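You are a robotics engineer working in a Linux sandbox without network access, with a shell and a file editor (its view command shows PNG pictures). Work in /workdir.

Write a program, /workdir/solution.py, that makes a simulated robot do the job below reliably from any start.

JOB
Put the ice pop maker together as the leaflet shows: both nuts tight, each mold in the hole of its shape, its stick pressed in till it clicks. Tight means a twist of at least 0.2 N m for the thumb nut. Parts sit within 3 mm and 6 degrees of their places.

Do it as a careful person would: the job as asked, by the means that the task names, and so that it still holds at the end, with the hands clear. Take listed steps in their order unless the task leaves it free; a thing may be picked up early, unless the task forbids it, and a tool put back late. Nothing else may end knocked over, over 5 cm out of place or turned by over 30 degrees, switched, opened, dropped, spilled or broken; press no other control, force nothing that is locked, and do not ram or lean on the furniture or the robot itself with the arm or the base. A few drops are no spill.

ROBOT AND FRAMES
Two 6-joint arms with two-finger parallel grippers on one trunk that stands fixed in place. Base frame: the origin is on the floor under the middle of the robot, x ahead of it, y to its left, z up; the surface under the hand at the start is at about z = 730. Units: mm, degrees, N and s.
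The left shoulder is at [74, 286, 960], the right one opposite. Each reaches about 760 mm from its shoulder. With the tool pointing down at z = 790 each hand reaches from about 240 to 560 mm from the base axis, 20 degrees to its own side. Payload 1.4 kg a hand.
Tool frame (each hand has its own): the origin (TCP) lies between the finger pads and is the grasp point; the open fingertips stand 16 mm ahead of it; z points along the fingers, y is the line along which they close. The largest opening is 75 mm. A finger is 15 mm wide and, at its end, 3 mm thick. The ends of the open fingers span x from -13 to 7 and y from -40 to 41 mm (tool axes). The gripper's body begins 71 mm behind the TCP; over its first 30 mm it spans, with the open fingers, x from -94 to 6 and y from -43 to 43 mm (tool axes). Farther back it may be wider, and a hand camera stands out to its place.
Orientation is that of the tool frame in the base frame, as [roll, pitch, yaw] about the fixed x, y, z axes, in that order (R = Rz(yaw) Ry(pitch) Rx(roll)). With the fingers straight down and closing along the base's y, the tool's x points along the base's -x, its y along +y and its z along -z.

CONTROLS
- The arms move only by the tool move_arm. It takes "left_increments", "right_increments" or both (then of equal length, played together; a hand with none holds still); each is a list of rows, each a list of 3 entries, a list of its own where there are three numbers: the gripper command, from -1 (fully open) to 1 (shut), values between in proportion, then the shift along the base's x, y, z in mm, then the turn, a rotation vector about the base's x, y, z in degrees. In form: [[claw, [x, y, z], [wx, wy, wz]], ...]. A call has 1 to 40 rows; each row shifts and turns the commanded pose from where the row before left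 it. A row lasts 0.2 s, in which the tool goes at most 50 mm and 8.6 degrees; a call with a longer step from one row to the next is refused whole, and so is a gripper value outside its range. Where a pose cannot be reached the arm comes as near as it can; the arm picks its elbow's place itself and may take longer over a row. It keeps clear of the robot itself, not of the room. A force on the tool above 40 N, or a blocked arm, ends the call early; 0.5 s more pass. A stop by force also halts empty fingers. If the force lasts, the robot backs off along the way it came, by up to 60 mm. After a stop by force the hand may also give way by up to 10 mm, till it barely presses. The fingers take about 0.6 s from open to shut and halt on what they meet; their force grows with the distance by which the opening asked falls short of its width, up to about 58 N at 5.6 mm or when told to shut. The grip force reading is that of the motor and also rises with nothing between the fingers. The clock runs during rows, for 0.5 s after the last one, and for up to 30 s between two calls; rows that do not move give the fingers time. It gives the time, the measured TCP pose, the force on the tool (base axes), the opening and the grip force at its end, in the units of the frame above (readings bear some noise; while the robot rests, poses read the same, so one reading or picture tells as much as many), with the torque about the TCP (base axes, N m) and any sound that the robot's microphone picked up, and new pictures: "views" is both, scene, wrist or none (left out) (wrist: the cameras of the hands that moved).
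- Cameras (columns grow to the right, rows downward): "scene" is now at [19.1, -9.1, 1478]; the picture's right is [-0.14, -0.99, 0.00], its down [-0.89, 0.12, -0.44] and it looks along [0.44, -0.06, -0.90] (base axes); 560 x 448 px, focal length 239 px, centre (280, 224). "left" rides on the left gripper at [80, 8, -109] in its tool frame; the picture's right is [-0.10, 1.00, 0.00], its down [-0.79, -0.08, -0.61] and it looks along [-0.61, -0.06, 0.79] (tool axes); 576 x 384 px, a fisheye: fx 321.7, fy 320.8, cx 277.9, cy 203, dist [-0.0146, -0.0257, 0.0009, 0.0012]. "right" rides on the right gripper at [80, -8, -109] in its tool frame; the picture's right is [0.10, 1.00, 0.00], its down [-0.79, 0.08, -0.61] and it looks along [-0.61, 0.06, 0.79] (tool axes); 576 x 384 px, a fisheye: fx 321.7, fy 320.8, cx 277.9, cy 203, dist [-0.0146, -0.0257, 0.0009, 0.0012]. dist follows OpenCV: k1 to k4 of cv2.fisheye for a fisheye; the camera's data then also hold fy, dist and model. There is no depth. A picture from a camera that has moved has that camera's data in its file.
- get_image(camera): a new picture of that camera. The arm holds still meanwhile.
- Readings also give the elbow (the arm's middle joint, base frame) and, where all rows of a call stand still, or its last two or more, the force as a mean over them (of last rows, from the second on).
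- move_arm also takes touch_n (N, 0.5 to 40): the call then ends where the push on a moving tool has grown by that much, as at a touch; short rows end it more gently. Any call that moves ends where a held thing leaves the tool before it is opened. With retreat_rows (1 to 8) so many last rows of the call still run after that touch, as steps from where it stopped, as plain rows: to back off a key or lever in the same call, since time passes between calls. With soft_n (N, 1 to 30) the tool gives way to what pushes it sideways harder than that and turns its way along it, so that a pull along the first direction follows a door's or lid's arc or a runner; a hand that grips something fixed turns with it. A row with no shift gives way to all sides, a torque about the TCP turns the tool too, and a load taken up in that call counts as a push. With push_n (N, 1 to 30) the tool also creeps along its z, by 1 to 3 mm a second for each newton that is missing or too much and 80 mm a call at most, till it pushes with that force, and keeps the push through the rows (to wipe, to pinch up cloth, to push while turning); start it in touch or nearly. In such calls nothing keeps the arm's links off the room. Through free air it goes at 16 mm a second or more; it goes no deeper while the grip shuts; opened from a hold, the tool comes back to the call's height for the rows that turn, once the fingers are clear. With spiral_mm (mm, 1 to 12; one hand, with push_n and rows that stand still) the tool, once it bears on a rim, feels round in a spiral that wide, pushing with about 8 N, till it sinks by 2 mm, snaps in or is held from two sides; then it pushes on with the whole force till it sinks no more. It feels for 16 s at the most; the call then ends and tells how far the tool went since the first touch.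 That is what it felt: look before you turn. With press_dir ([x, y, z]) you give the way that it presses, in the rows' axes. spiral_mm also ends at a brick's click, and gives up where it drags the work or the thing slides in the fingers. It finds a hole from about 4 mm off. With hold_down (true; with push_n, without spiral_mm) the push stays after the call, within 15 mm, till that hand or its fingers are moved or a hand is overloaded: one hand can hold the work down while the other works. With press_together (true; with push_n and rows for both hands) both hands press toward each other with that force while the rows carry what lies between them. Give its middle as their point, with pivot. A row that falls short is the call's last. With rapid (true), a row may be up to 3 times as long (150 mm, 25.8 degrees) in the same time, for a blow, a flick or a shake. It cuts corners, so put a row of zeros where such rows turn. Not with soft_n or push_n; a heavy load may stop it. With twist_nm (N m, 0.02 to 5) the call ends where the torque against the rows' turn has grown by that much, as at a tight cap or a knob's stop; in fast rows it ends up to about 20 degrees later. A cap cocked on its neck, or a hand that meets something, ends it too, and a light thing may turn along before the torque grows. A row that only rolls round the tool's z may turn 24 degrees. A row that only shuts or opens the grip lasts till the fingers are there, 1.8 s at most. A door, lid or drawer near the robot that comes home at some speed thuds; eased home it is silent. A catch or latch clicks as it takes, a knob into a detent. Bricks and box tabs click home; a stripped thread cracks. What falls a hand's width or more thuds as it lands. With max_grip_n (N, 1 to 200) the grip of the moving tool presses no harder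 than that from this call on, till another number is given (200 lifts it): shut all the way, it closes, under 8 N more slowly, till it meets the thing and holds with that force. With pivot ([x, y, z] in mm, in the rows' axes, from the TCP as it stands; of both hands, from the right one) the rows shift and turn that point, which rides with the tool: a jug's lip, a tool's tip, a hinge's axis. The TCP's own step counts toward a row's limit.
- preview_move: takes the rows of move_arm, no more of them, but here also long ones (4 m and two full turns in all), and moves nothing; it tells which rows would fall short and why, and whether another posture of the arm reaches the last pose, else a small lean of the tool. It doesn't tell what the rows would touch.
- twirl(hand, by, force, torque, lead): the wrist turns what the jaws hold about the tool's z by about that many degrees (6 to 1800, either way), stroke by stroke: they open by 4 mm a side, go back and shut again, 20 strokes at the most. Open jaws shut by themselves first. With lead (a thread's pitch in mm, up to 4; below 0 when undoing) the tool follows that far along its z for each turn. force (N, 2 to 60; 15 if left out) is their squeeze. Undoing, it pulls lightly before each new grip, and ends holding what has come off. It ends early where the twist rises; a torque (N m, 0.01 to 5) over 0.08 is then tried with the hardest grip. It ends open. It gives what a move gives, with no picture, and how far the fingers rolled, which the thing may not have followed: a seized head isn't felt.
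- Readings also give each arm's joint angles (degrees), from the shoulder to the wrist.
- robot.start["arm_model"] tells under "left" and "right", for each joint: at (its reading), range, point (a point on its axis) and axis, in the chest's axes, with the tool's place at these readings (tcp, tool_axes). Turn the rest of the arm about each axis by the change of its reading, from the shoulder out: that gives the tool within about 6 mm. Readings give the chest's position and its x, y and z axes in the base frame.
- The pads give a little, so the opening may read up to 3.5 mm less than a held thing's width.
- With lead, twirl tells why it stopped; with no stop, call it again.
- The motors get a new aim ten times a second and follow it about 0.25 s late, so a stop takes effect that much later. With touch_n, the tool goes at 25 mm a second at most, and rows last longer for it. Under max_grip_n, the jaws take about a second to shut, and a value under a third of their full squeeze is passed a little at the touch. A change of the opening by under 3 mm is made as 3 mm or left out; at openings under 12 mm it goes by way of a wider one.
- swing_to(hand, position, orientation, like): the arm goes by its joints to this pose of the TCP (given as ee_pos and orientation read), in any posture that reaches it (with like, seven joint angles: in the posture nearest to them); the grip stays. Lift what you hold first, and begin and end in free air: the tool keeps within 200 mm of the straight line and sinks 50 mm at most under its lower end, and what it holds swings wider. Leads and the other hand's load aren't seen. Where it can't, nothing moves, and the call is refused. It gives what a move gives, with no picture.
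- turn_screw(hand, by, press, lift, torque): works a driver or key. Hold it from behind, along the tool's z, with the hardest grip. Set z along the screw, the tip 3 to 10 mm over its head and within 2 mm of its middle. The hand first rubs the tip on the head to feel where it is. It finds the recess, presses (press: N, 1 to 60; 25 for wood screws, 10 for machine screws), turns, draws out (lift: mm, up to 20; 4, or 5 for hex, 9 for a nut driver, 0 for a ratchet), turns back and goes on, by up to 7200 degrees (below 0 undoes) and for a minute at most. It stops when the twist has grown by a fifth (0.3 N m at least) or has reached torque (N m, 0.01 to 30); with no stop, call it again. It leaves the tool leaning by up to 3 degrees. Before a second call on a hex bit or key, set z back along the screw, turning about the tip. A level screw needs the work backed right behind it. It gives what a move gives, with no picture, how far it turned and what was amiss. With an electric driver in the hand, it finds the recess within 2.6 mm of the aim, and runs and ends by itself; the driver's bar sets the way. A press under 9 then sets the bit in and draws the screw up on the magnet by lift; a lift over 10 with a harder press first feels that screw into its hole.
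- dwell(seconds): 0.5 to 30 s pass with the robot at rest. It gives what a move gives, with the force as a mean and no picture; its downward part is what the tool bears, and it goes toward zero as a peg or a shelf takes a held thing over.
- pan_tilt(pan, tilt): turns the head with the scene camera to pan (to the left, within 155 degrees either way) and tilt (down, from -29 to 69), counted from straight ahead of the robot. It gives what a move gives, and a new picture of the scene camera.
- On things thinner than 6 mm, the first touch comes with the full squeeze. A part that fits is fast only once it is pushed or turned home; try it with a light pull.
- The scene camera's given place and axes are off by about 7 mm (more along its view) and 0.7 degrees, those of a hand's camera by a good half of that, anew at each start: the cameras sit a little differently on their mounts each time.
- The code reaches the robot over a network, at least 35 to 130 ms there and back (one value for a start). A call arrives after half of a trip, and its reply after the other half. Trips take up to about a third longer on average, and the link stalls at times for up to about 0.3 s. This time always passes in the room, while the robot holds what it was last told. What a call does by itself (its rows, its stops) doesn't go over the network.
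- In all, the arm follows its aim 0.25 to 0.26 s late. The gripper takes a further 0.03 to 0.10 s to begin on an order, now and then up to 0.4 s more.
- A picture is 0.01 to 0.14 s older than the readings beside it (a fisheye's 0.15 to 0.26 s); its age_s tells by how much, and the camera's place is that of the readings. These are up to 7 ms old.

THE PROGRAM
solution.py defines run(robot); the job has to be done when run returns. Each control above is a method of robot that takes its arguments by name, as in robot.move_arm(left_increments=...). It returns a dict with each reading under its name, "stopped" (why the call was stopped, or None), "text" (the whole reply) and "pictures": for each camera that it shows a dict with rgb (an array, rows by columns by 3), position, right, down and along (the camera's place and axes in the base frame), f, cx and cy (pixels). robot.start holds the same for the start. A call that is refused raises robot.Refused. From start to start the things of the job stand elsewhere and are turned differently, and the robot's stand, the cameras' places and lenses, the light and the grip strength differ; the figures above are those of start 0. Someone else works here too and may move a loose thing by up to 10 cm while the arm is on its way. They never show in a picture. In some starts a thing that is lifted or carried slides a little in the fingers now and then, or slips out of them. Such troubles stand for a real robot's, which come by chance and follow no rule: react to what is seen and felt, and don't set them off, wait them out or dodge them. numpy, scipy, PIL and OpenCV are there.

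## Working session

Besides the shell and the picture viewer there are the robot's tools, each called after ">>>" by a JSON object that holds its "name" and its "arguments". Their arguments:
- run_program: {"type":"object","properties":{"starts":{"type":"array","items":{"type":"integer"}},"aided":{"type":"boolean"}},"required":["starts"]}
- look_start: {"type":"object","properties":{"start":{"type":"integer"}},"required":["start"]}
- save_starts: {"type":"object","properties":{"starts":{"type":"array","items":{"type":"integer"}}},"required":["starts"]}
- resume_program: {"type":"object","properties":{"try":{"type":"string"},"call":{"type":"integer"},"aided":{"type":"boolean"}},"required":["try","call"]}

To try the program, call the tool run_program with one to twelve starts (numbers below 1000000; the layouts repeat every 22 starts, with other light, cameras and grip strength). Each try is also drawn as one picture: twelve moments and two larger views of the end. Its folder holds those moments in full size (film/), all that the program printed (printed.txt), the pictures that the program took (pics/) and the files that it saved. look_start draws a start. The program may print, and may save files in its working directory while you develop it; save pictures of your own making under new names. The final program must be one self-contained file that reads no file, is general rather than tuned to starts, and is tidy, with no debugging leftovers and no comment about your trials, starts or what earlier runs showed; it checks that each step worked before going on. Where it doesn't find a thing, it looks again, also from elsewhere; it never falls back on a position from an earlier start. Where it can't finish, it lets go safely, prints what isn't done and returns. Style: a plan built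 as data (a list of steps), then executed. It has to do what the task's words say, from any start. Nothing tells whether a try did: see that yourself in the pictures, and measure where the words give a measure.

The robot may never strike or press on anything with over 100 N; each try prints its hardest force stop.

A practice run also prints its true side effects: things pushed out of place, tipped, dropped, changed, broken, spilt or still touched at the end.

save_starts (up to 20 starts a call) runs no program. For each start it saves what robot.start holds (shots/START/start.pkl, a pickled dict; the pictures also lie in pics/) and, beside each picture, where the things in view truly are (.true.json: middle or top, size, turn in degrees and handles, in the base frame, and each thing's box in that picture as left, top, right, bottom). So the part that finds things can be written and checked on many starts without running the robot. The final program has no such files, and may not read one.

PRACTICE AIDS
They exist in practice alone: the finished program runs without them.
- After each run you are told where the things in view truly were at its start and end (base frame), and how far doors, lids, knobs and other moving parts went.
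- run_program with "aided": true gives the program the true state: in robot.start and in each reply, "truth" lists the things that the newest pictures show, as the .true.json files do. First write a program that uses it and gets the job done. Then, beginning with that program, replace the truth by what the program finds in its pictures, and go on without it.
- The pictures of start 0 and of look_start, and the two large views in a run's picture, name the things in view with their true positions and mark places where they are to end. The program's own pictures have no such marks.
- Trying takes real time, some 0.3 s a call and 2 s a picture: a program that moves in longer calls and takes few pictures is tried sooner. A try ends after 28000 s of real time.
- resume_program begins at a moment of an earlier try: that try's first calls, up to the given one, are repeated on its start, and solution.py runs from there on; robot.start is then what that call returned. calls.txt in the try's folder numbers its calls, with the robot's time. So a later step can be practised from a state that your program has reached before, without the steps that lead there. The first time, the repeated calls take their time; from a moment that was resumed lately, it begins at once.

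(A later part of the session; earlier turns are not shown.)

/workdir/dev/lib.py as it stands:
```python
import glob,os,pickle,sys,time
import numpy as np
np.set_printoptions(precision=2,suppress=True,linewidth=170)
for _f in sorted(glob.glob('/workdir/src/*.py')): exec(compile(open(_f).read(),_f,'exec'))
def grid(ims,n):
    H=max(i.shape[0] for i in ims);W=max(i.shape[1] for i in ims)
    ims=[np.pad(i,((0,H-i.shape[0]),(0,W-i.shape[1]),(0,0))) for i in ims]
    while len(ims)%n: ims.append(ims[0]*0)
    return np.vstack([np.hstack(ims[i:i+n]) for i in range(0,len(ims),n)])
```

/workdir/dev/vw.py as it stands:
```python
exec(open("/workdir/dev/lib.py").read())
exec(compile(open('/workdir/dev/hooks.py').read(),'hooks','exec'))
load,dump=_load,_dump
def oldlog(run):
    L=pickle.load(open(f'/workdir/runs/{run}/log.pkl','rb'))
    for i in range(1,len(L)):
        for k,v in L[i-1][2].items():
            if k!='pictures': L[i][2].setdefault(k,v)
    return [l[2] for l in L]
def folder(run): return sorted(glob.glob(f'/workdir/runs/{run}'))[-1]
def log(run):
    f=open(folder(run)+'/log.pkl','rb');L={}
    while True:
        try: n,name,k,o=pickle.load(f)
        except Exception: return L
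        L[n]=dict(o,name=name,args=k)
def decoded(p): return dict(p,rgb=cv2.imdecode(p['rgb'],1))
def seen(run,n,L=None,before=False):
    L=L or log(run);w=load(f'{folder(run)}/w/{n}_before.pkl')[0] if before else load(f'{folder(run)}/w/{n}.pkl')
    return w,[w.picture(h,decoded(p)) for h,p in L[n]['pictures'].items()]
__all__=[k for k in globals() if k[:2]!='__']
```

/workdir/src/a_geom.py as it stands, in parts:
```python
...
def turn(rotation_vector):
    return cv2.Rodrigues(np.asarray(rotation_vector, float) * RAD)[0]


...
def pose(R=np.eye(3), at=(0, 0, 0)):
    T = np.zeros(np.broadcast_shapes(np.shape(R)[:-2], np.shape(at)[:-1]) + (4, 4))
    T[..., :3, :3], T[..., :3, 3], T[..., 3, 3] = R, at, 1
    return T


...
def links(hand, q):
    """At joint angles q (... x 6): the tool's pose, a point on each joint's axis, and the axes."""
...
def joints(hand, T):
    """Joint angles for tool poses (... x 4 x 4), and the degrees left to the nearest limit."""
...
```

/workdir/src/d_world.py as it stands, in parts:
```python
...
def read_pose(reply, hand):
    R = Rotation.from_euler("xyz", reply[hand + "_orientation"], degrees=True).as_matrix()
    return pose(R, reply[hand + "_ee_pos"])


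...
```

```bash
cd /workdir/dev; cat > t31.py <<'E'
from vw import *
L=log('018_start9');job=load(folder('018_start9')+'/w/job293.pkl');aims=job.aims;h='right'
o={};A=[];B=[]
for n in sorted(L):
    r=L[n];o.update(r)
    if n<=293: continue
    for c,d,w in r['args'].get(h+'_increments',[]): aims[h]=pose(turn(w)@aims[h][:3,:3],aims[h][:3,3]+d)
    T=read_pose(o,h);q=joints(h,T)[0];qa=joints(h,aims[h])[0];_,pts,ax=links(h,q)
    F=np.array(o[h+'_wrist_force']);M=np.array(o[h+'_torque']);tau=-(np.cross(ax,T[:3,3]-pts)@F/1000+ax@M)
    print(n,'lag',(qa-q).round(2),'tau',tau.round(2));A.append(qa-q);B.append(tau)
A=np.array(A);B=np.array(B);print([np.polyfit(A[:,i],B[:,i],1).round(3) for i in range(6)])
E
python3 t31.py
```

```text
294 lag [ 0.02  0.66 -0.2  -0.11 -0.57  0.26] tau [ 0.41 -0.29 -0.24 -0.11 -0.17  0.01]
295 lag [-0.06  0.16  0.2  -0.19 -0.42  0.28] tau [ 0.35  0.08 -0.18 -0.24 -0.11 -0.01]
296 lag [-0.02  0.43  0.08 -0.54 -0.26  0.34] tau [ 0.03  0.1   0.13  0.07 -0.04  0.01]
297 lag [-0.06  0.52 -0.25 -0.39 -0.11  0.32] tau [-0.13  0.5   0.51  0.22  0.09  0.04]
298 lag [-0.06  0.52 -0.25 -0.39 -0.11  0.32] tau [ 0.09 -0.32 -0.19 -0.02 -0.05 -0.01]
299 lag [-0.08  0.27  0.17 -0.72 -0.    0.34] tau [ 0.16  0.02 -0.41 -0.43 -0.04 -0.09]
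300 lag [-0.08  0.63  0.83 -1.28 -0.    0.21] tau [0.27 1.75 1.34 0.37 0.1  0.02]
301 lag [ 0.04  0.95  1.14 -1.26  0.14  0.17] tau [ 0.76  2.13  1.63  0.45 -0.1   0.05]
302 lag [ 0.04  1.29  1.58 -1.74  0.11  0.11] tau [-0.15  2.04  1.1  -0.05  0.26 -0.09]
303 lag [ 0.03  1.83  1.73 -2.07  0.16  0.01] tau [ 0.06  3.85  2.31  0.19  0.33 -0.06]
304 lag [ 0.2   2.57  1.39 -1.77  0.63 -0.05] tau [0.94 4.11 2.98 0.69 0.05 0.01]
305 lag [ 0.24  2.93  1.81 -2.46  0.7  -0.15] tau [ 0.64  4.96  2.9   0.18  0.23 -0.07]
306 lag [ 0.25  3.39  2.07 -3.04  0.72 -0.38] tau [ 0.93  5.32  3.03  0.08  0.2  -0.12]
307 lag [ 0.28  3.83  2.45 -3.77  0.79 -0.49] tau [ 1.25  6.    3.45  0.14  0.11 -0.11]
308 lag [ 0.52  4.24  2.73 -4.39  1.33 -0.52] tau [ 0.75  7.1   4.06  0.13  0.41 -0.18]
309 lag [ 0.55  4.73  2.91 -4.85  1.34 -0.68] tau [ 1.25  8.05  4.29 -0.12  0.34 -0.15]
310 lag [ 0.63  5.42  2.78 -5.09  1.52 -0.79] tau [ 1.13  8.29  4.01 -0.49  0.43 -0.25]
311 lag [ 0.21  0.61 -0.27  0.09  0.48 -0.08] tau [-0.13  1.01  0.32 -0.2   0.17 -0.1 ]
312 lag [ 0.21  0.63 -0.33  0.08  0.41  0.12] tau [-0.08  0.17  0.12  0.05  0.09  0.03]
313 lag [-0.05  0.03 -1.19  0.64 -0.03  0.31] tau [-0.04 -0.18  0.02  0.12 -0.05  0.01]
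314 lag [-0.05  0.03 -1.19  0.64 -0.03  0.31] tau [-0.5  -0.49 -0.11  0.15  0.1   0.02]
[array([1.68, 0.16]), array([ 1.71, -0.32]), array([1.19, 0.45]), array([0.01, 0.08]), array([0.24, 0.03]), array([ 0.19, -0.05])]
```

```bash
cd /workdir; wc -l src/*.py dev/*.py; ls runs | tail -30
```

```text
   153 src/a_geom.py
   147 src/b_shapes.py
   100 src/b_things.py
   174 src/c_camera.py
   348 src/d_world.py
   171 src/e_find.py
   121 src/f_space.py
   164 src/g_rig.py
    79 src/h_survey.py
    97 src/i_grasps.py
   228 src/j_planner.py
    29 src/k_seats.py
   125 src/l_handling.py
    59 dev/ba.py
    67 dev/ba2.py
     4 dev/build.py
    48 dev/cat.py
    21 dev/e1.py
    38 dev/e2.py
    23 dev/e3.py
    24 dev/fake.py
    54 dev/fing.py
    70 dev/hooks.py
    17 dev/kin.py
     9 dev/lib.py
    17 dev/m0.py
    61 dev/m1.py
    20 dev/mont.py
    15 dev/sh.py
    14 dev/show.py
    11 dev/t1.py
    21 dev/t10.py
    18 dev/t11.py
    11 dev/t12.py
     8 dev/t13.py
    23 dev/t14.py
    20 dev/t15.py
    21 dev/t16.py
    19 dev/t17.py
    17 dev/t18.py
    42 dev/t19.py
    20 dev/t2.py
    17 dev/t20.py
     7 dev/t21.py
     3 dev/t22.py
    32 dev/t23.py
     8 dev/t24.py
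    26 dev/t25.py
    34 dev/t26.py
     8 dev/t27.py
     7 dev/t28.py
    10 dev/t29.py
     6 dev/t3.py
     7 dev/t30.py
    11 dev/t31.py
     8 dev/t4.py
    19 dev/t5.py
    10 dev/t6.py
     6 dev/t7.py
     6 dev/t8.py
    26 dev/t9.py
   143 dev/vis.py
    21 dev/vw.py
     6 dev/x1.py
    24 dev/x2.py
    24 dev/x3.py
    25 dev/x4.py
    25 dev/x5.py
    29 dev/x6.py
    83 dev/xlib.py
  3359 total
002_start1
004_start0
005_start0
005_start21
005_start8
006_start0
007_start14
007_start3
007_start9
008_start0
008_start1
008_start10
008_start11
008_start2
008_start4
008_start5
008_start6
008_start7
008_start8
009_start9
010_start9
011_start9
012_start9
013_start9
014_start9
015_start9
016_start9
017_start9
018_start9
```

```bash
cd /workdir; cat src/a_geom.py src/b_shapes.py src/b_things.py
```

```text
"""Assembles the ice pop maker: stands, plate, nuts, molds and sticks, in the leaflet's order.

Every picture refines one estimate of the arms' errors and of the parts' poses, by fitting models
of the parts to their edges. Grasps and paths are chosen against that estimate.
Units are mm, degrees and N; a pose is a 4 x 4 matrix.
"""
import collections
import copy
import functools
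import itertools
import math

import cv2
import numpy as np
from scipy.spatial import ConvexHull
from scipy.spatial.distance import cdist
from scipy.spatial.transform import Rotation

# ------------------------------------------------------------------ poses and arm kinematics

RAD = math.pi / 180
X, Y, Z = np.eye(3)
DOWN = np.diag([-1.0, 1.0, -1.0])
HANDS = ("left", "right")
SIDE = {"left": -1, "right": 1}
OTHER = {"left": "right", "right": "left"}
ARM_FOOT = {hand: np.array([60.0, -300.0 * side, 960.0]) for hand, side in SIDE.items()}
JOINT_RANGE = np.array([[-148, 173], [-30, 118], [2, 160], [-88, 88], [2, 178], [-118, 118]], float)
UPPER_ARM, FOREARM, WRIST = 264.0, np.array([245.0, 0.0, 60.0]), 74.0
WRIST_TO_TCP = np.array([44.0, 0.0, 166.3])
FULL_OPEN = 75.0


def norm(v):
    return np.sqrt(np.einsum("...i,...i", v, v))


def unit(v):
    return v / np.maximum(norm(v), 1e-12)[..., None]


def skew(v):
    return np.array([[0.0, -v[2], v[1]], [v[2], 0.0, -v[0]], [-v[1], v[0], 0.0]])


def turn(rotation_vector):
    return cv2.Rodrigues(np.asarray(rotation_vector, float) * RAD)[0]


def turn_of(R):
    return Rotation.from_matrix(R).as_rotvec(degrees=True)


def rot(axis, degrees):
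    """Turns about a unit axis, for one angle or an array of them."""
    a, K = np.asarray(degrees, float)[..., None, None] * RAD, skew(axis)
    return np.eye(3) + np.sin(a) * K + (1 - np.cos(a)) * (K @ K)


def pose(R=np.eye(3), at=(0, 0, 0)):
    T = np.zeros(np.broadcast_shapes(np.shape(R)[:-2], np.shape(at)[:-1]) + (4, 4))
    T[..., :3, :3], T[..., :3, 3], T[..., 3, 3] = R, at, 1
    return T


def invert(T):
    R = np.swapaxes(T[..., :3, :3], -1, -2)
    return pose(R, -(R @ T[..., :3, 3:])[..., 0])


def apply(T, points):
    """Points (3, or n x 3) as moved by a pose, or by each of an array of poses."""
    points = np.asarray(points, float)
    if points.ndim == 1:
        return T[..., :3, :3] @ points + T[..., :3, 3]
    return points @ np.swapaxes(T[..., :3, :3], -1, -2) + T[..., None, :3, 3]


def shifted(T, by):
    return pose(T[..., :3, :3], T[..., :3, 3] + by)


def twist(change, about=np.zeros(3)):
    """The pose that shifts by change[:3] and turns by change[3:] about a point."""
    R = turn(change[3:])
    return pose(R, change[:3] + about - R @ about)


def carried(change_about, about):
    """The matrix that restates a small shift and turn about one point as one about another."""
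    return np.block([[np.eye(3), skew(change_about - about) * RAD], [np.zeros((3, 3)), np.eye(3)]])


def in_axes(R):
    return np.kron(np.eye(2), R)


def gap(A, B):
    """The shift and the turn that lead from pose A to pose B."""
    return B[:3, 3] - A[:3, 3], turn_of(B[:3, :3] @ A[:3, :3].T)


def between(A, B, mm, degrees):
    """Poses along the straight way from A to B, B included, at most mm and degrees apart."""
    shift, rotation = gap(A, B)
    n = max(1, math.ceil(max(norm(shift) / mm, norm(rotation) / degrees)))
    return [pose(turn(rotation * i / n) @ A[:3, :3], A[:3, 3] + shift * i / n) for i in range(1, n + 1)]


def angle(a, b):
    return math.degrees(math.acos(np.clip(unit(a) @ unit(b), -1, 1)))


def azimuth(v):
    return math.degrees(math.atan2(v[1], v[0]))


def links(hand, q):
    """At joint angles q (... x 6): the tool's pose, a point on each joint's axis, and the axes."""
    side = SIDE[hand]
    swing, lift, elbow, bend, lean, roll = np.moveaxis(q, -1, 0)
    R1 = rot(Z, side * swing)
    R4 = R1 @ rot(Y, lift + elbow + bend - 180)
    tool = R4 @ rot(X, -side * (lean - 90)) @ rot(Z, -side * roll) @ DOWN
    steps = [ARM_FOOT[hand] + 0 * R1[..., 0], 20 * R1[..., 0], UPPER_ARM * (R1 @ rot(Y, lift))[..., 2],
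             R1 @ rot(Y, lift + elbow - 90) @ FOREARM, -WRIST * R4[..., 2], 0 * R1[..., 0]]
    points = np.cumsum(np.stack(steps, -2), -2)
    axes = np.stack([side * R1[..., 2], *[R1[..., 1]] * 3, -side * R4[..., 0], side * tool[..., 2]], -2)
    return pose(tool, points[..., 5, :] + tool @ WRIST_TO_TCP), points, axes


def joints(hand, T):
    """Joint angles for tool poses (... x 4 x 4), and the degrees left to the nearest limit."""
    side, R = SIDE[hand], T[..., :3, :3]
    wrist = T[..., :3, 3] - R @ WRIST_TO_TCP - ARM_FOOT[hand]
    swing = np.arctan2(wrist[..., 1], wrist[..., 0])
    c, s = np.cos(swing)[..., None], np.sin(swing)[..., None]
    M = R @ DOWN
    out, across, up = c * M[..., 0, :] + s * M[..., 1, :], c * M[..., 1, :] - s * M[..., 0, :], M[..., 2, :]
    pitch = np.arctan2(out[..., 2], up[..., 2])
    lean = np.arcsin(np.clip(-across[..., 2], -1, 1))
    roll = np.arctan2(across[..., 0], across[..., 1])
    reach = np.hypot(wrist[..., 0], wrist[..., 1]) + WRIST * np.sin(pitch) - 20
    rise = wrist[..., 2] + WRIST * np.cos(pitch)
    fore = norm(FOREARM)
    cosine = (reach ** 2 + rise ** 2 - UPPER_ARM ** 2 - fore ** 2) / (2 * UPPER_ARM * fore)
    bend = np.arccos(np.clip(cosine, -1, 1))
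    lift = np.arctan2(reach, rise) - np.arctan2(fore * np.sin(bend), UPPER_ARM + fore * np.cos(bend))
    elbow = bend + math.atan2(FOREARM[2], FOREARM[0])
    q = np.stack([side * swing, lift, elbow, (pitch - lift - elbow) % (2 * math.pi) - math.pi,
                  math.pi / 2 - side * lean, -side * roll], -1) / RAD
    room = np.minimum(q - JOINT_RANGE[:, 0], JOINT_RANGE[:, 1] - q).min(-1)
    return q, np.minimum(room, np.where(cosine < 1, bend / RAD - 14, -14 - 100 * (cosine - 1)))
# ------------------------------------------------------------------ shapes


def ring(length, width, radius, z, centre=(0, 0)):
    """A level rectangle with rounded corners, anticlockwise."""
    radius = min(radius, length / 2, width / 2)
    count = 1 if radius == 0 else 8 if radius == length / 2 else 5
    arcs = []
    for k, (sx, sy) in enumerate(((1, 1), (-1, 1), (-1, -1), (1, -1))):
        a = (k + np.linspace(0, 1, count)) * math.pi / 2
        arcs.append(np.c_[sx * (length / 2 - radius) + radius * np.cos(a) + centre[0],
                          sy * (width / 2 - radius) + radius * np.sin(a) + centre[1], np.full(count, z)])
    points = np.vstack(arcs)
    return points[norm(points - np.roll(points, 1, 0)) > 1e-6]


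def slab(length, width, low, high, radius=0, centre=(0, 0)):
    return np.vstack([ring(length, width, radius, low, centre), ring(length, width, radius, high, centre)])


def block(xs, ys, zs):
    return np.array(list(itertools.product(xs, ys, zs)), float)


def strew(a, b, step):
    """Points along the segment from a to b, and the share of a step that each stands for."""
    count = max(1, round(norm(b - a) / step))
    return a + (b - a) * ((np.arange(count) + 0.5) / count)[:, None], norm(b - a) / count / step


def scattered(points, count):
    """The indices of so many points that lie far from each other."""
    chosen, apart = [], np.full(len(points), np.inf)
    for _ in range(count):
        chosen.append(apart.argmax())
        apart = np.minimum(apart, norm(points - points[chosen[-1]]))
    return chosen


class Solid:
    """A convex solid, given by its corners."""

    def __init__(self, corners):
        self.hull = ConvexHull(corners)
        self.corners = corners[self.hull.vertices]
        keep = np.unique(np.round(self.hull.equations / (1, 1, 1, 30), 3), axis=0, return_index=True)[1]
        self.normals, self.offsets = self.hull.equations[keep, :3], self.hull.equations[keep, 3]
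        self.low, self.high = self.corners.min(0), self.corners.max(0)
        self.centre = (self.low + self.high) / 2
        self.radius = norm(self.corners - self.centre).max()

    def distance(self, points):
        return (points @ self.normals.T + self.offsets).max(-1)

    def skin(self, count):
        """Points spread evenly over the faces, and their normals."""
        triangles = self.hull.points[self.hull.simplices]
        sides = triangles[:, 1:] - triangles[:, :1]
        areas = np.cumsum(norm(np.cross(sides[:, 0], sides[:, 1])) / 2)
        face = np.searchsorted(areas, (np.arange(count) + 0.5) / count * areas[-1])
        mix = np.arange(count)[:, None] * (0.754878, 0.569840) % 1
        mix = np.where(mix.sum(1, keepdims=True) > 1, 1 - mix, mix)
        return triangles[face, 0] + (mix[..., None] * sides[face]).sum(1), self.hull.equations[face, :3]

    def creases(self):
        hull = self.hull
        for face, (corners, neighbours) in enumerate(zip(hull.simplices, hull.neighbors)):
            for k, other in enumerate(neighbours):
                n1, n2 = hull.equations[face, :3], hull.equations[other, :3]
                if other > face and n1 @ n2 < 0.9995:
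                    yield hull.points[corners[k - 1]], hull.points[corners[k - 2]], n1, n2


class Shape:
    """A union of convex solids. Rims outline pockets; holes go through the first solid."""

    def __init__(self, colour, solids, rims=(), holes=(), step=3.0, fitted=None):
        self.colour, self.step = colour, step
        self.solids = [Solid(corners) for corners in solids]
        self.corners = np.vstack([solid.corners for solid in self.solids])
        self.low, self.high = self.corners.min(0), self.corners.max(0)
        self.centre = (self.low + self.high) / 2
        self.radius = norm(self.corners - self.centre).max()
        self.holes = [Solid(np.vstack([loop + 50 * Z, loop - 50 * Z])) for loop in holes]
        edges = [(k, *crease) for k, solid in enumerate(self.solids) for crease in solid.creases()]
        loops = [(loop, Z) for loop in (*rims, *holes)]
        loops += [(loop * (1, 1, 0) + self.solids[0].low * Z, -Z) for loop in holes]
        for loop, face in loops:
            edges += [(-1, a, b, face, unit(np.cross(Z, b - a))) for a, b in zip(loop, np.roll(loop, -1, 0))]
        rows = []
        for owner, a, b, n1, n2 in edges:
            points, share = strew(a, b, step)
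            rows.append(np.c_[points, np.tile(np.r_[unit(b - a), n1, n2, share, owner], (len(points), 1))])
        rows = np.vstack(rows)
        for k, solid in enumerate(self.solids):
            rows = rows[(solid.distance(rows[:, :3]) > 0.05) | (rows[:, 13] == k) | (rows[:, 13] < 0)]
        self.outline = np.vstack([self.corners, rows[:, :3]])
        rows = rows[fitted(rows[:, :3])] if fitted else rows
        self.points, self.tangents, self.faces_a, self.faces_b = np.split(rows[:, :12], 4, axis=1)
        self.shares = rows[:, 12]

    @functools.lru_cache(maxsize=None)
    def skin(self, count):
        """Points spread evenly over the outside, their normals, and the area that each stands for."""
        area = sum(solid.hull.area for solid in self.solids) / count / 12
        points, normals = map(np.vstack, zip(*(solid.skin(round(solid.hull.area / area)) for solid in self.solids)))
        outside = (self.distance(points + 0.2 * normals, 1) > 0) & (self.distance(points, 1) < 0.1)
        points, normals = points[outside], normals[outside]
        chosen = scattered(np.c_[points, 3 * normals], count)
        return points[chosen], normals[chosen], area * len(points) / count

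    def probes(self):
        """The points of the edges by which nearness to other shapes is judged."""
        return self.outline[scattered(self.outline, 80 if self.radius < 110 else 220)]

    def depth(self, eye, rays, swell=-0.15):
        """How far unit rays from the eye go before they meet the shape."""
        depth = np.full(len(rays), np.inf)
        for k, solid in enumerate(self.solids):
            to_centre = solid.centre - eye
            i = np.flatnonzero(to_centre @ to_centre - (rays @ to_centre) ** 2 < (solid.radius + swell + 1) ** 2)
            if not len(i):
                continue
            slope = rays[i] @ solid.normals.T
            cut = (swell - solid.normals @ eye - solid.offsets) / np.where(abs(slope) < 1e-9, 1e-9, slope)
            enter = np.where(slope < -1e-9, cut, 0).max(1).clip(0)
            leave = np.where(slope < -1e-9, np.inf, cut).min(1)
            hit = enter < leave
            i, enter, leave = i[hit], enter[hit], leave[hit]
            near, far = eye + rays[i] * enter[:, None], eye + rays[i] * leave[:, None]
            for hole in self.holes if k == 0 else ():
                enter[np.maximum(hole.distance(near), hole.distance(far)) < 0] = np.inf
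            depth[i] = np.minimum(depth[i], enter)
        return depth

    def distance(self, points, within):
        """The distance of points from the shape, where that is less than within."""
        distance = np.full(len(points), float(within))
        for k, solid in enumerate(self.solids):
            i = np.flatnonzero(((points > solid.low - within) & (points < solid.high + within)).all(1))
            if len(i):
                own = solid.distance(points[i])
                for hole in self.holes if k == 0 else ():
                    own = np.maximum(own, -hole.distance(points[i]))
                distance[i] = np.minimum(distance[i], own)
        return distance
# ------------------------------------------------------------------ the things and the robot

TABLE = 730.0
FORMS = {"round": ("red", 40, 40, 20), "square": ("yellow", 36, 36, 8), "flat": ("green", 48, 26, 8)}
HOLES = [(form, side * np.array([x, 43.0, 0])) for form, x in (("round", 66), ("square", 0), ("flat", -66))
         for side in (1, -1)]
STUD_X, SOCKET_FLOOR, SOCKET_TOP, STAND_TOP, STUD_TOP, PLATE_TOP = 118.0, 20.0, 35.0, 71.0, 88.0, 5.0
COLLAR, MOLD_TOP, PLUG, CAP, STICK_TOP, NUT_TOP = 72.2, 89.0, 55.4, 62.4, 108.0, 18.5
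BOARD_TOP, RACK_TOP = 8.0, 71.4
RACK_HOLES = [np.array([x, y, RACK_TOP]) for x in (-75, 0, 75) for y in (15, 90)]


def section(form, grown, z, centre=(0, 0)):
    length, width, radius = FORMS[form][1:]
    return ring(length + 2 * grown, width + 2 * grown, radius + grown, z, centre)


def loft(form, *levels):
    return np.vstack([section(form, grown, z) for grown, z in levels])


def mold_shape(form):
    solids = [loft(form, (-4.6, 0), (0, COLLAR)), loft(form, (0, COLLAR), (0, MOLD_TOP)),
              loft(form, (4, COLLAR), (4, COLLAR + 2.7))]
    return Shape(FORMS[form][0], solids, rims=[section(form, -2.1, MOLD_TOP)])


def stick_shape(form):
    outline = [(7.6, CAP + 4)] + [(2.8 + 7.8 * math.cos(a), 99.9 + 7.8 * math.sin(a))
                                  for a in np.linspace(0, math.pi / 2, 5)]
    handle = np.vstack([block((-x, x), (-5.5, 5.5), (z,)) for x, z in outline])
    plug = loft(form, (-4.7, PLUG), (-3, PLUG + 2.5), (-3, CAP))
    return Shape(FORMS[form][0], [slab(10, 3, 0, PLUG), plug, loft(form, (2, CAP), (2, CAP + 4)), handle])


def plate_shape():
    return Shape("white", [slab(272, 154, 0, PLATE_TOP, 12), slab(46, 10, PLATE_TOP, 22)],
                 rims=[ring(6.8, 6.8, 3.4, PLATE_TOP, (x, 0)) for x in (STUD_X, -STUD_X)],
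                 holes=[section(form, 0.5, PLATE_TOP, at) for form, at in HOLES], step=4)


def base_shape():
    body = [ring(280 - 2 * inset, 160 - 2 * inset, max(7 - inset, 0.5), z)
            for inset, low in ((0, 9), (1.2, 4.5), (4.5, 1.2), (9, 0)) for z in (low, 22.5 - low)]
    sockets = [(x, 0) for x in (STUD_X, -STUD_X)]
    return Shape("sky", [np.vstack(body)] + [slab(21, 65, 22.5, SOCKET_TOP, 0, at) for at in sockets],
                 rims=[ring(14, 58, 0, SOCKET_TOP, at) for at in sockets])


def rack_shape():
    solids = [slab(288.5, 269, 0, BOARD_TOP), block((-110, 110), (-20, 125), (RACK_TOP - 4.5, RACK_TOP))]
    solids += [block((102 * end, 110 * end), (-20, 125), (BOARD_TOP, RACK_TOP - 4.5)) for end in (1, -1)]
    solids += [slab(66.8, 22.5, BOARD_TOP, 20.4, 0, (x, -80)) for x in (0, 95)]
    return Shape("wood", solids, rims=[ring(14.6, 14.6, 7.3, RACK_TOP, at) for at in RACK_HOLES], step=5)


SHAPES = {
    "base": base_shape(),
    "plate": plate_shape(),
    "rack": rack_shape(),
    "board": Shape("wood", [slab(288.5, 278.5, 0, BOARD_TOP)] + [slab(10, 120, BOARD_TOP, 20, 0, (x, 65)) for x in (100, -100)],
                   step=5),
    "leaflet": Shape("white", [np.vstack([block((0, 4), (-210, 210), (2,)), block((157, 161), (-210, 210), (260,))])],
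                     step=10),
    "platform": Shape("dark", [block((-80, 162), (-432, 432), (794, 859))], step=10,
                      fitted=lambda points: (points[:, 0] > 161) & (abs(points[:, 1]) < 400)),
    "stand": Shape("white", [slab(12.2, 56, 0, STAND_TOP), slab(5, 5, STAND_TOP, STUD_TOP, 2.5)]),
    "nut": Shape("blue", [slab(25, 25, 0, NUT_TOP, 12.5)]),
    **{form + " mold": mold_shape(form) for form in FORMS},
    **{form + " stick": stick_shape(form) for form in FORMS},
}
FURNITURE = ("base", "rack", "board", "plate", "leaflet", "platform")
PARTS = [kind for kind in SHAPES if kind not in FURNITURE]


def finger_shape(side):
    """A finger in the tool's frame, its pad in the plane y = 0."""
    levels = [block(xs, (side * inner, side * outer), (z,)) for z, xs, inner, outer in (
        (15.5, (-4.5, 5.8), 0, 2.6), (12.5, (-8.5, 5.9), 0, 3.3), (-7.6, (-23, 5.1), 0, 7.2),
        (-33, (-53.2, 7), 3.1, 14.8), (-47, (-85, 7.5), 4, 21), (-66, (-94, 8), 4, 23))]
    return Shape("dark", [np.vstack(pair) for pair in zip(levels, levels[1:])], step=1.5)


ARM_BALL, UPPER_BALLS = 44.0, 10
FINGERS = {side: finger_shape(side) for side in (1, -1)}
PALM = Shape("dark", [block((-94, 6), (-44, 44), (-84, -58)), block((-94, -74), (-20, 20), (-106, -84)),
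                      slab(60, 60, -170, -84, 30, (-44, 0))], step=8)
CAMERA = Shape("dark", [block((62, 96), (-25, 25), (-134, -99)), block((-20, 62), (-16, 16), (-128, -108))], step=8)
MAST = Shape("dark", [slab(80, 80, 860, 1500, 40, (-26, 0))], step=50)


def arm_balls(hand, q):
    """The centres of balls that fill an arm, each of radius ARM_BALL."""
    _, points, axes = links(hand, q)
    foot, shoulder, elbow, bend, wrist, _ = np.moveaxis(points, -2, 0)
    along = unit(bend - elbow)
    knuckle = elbow + 58 * np.cross(along, axes[..., 1, :]) + 14 * along
    spans = ((foot - 60 * Z, shoulder, 2), (shoulder, elbow, 8), (elbow, knuckle, 2), (knuckle, bend, 8),
             (bend, wrist, 3), (wrist, wrist + 45 * SIDE[hand] * axes[..., 4, :], 2))
    return np.concatenate([np.linspace(a, b, count, axis=-2) for a, b, count in spans], -2)
```

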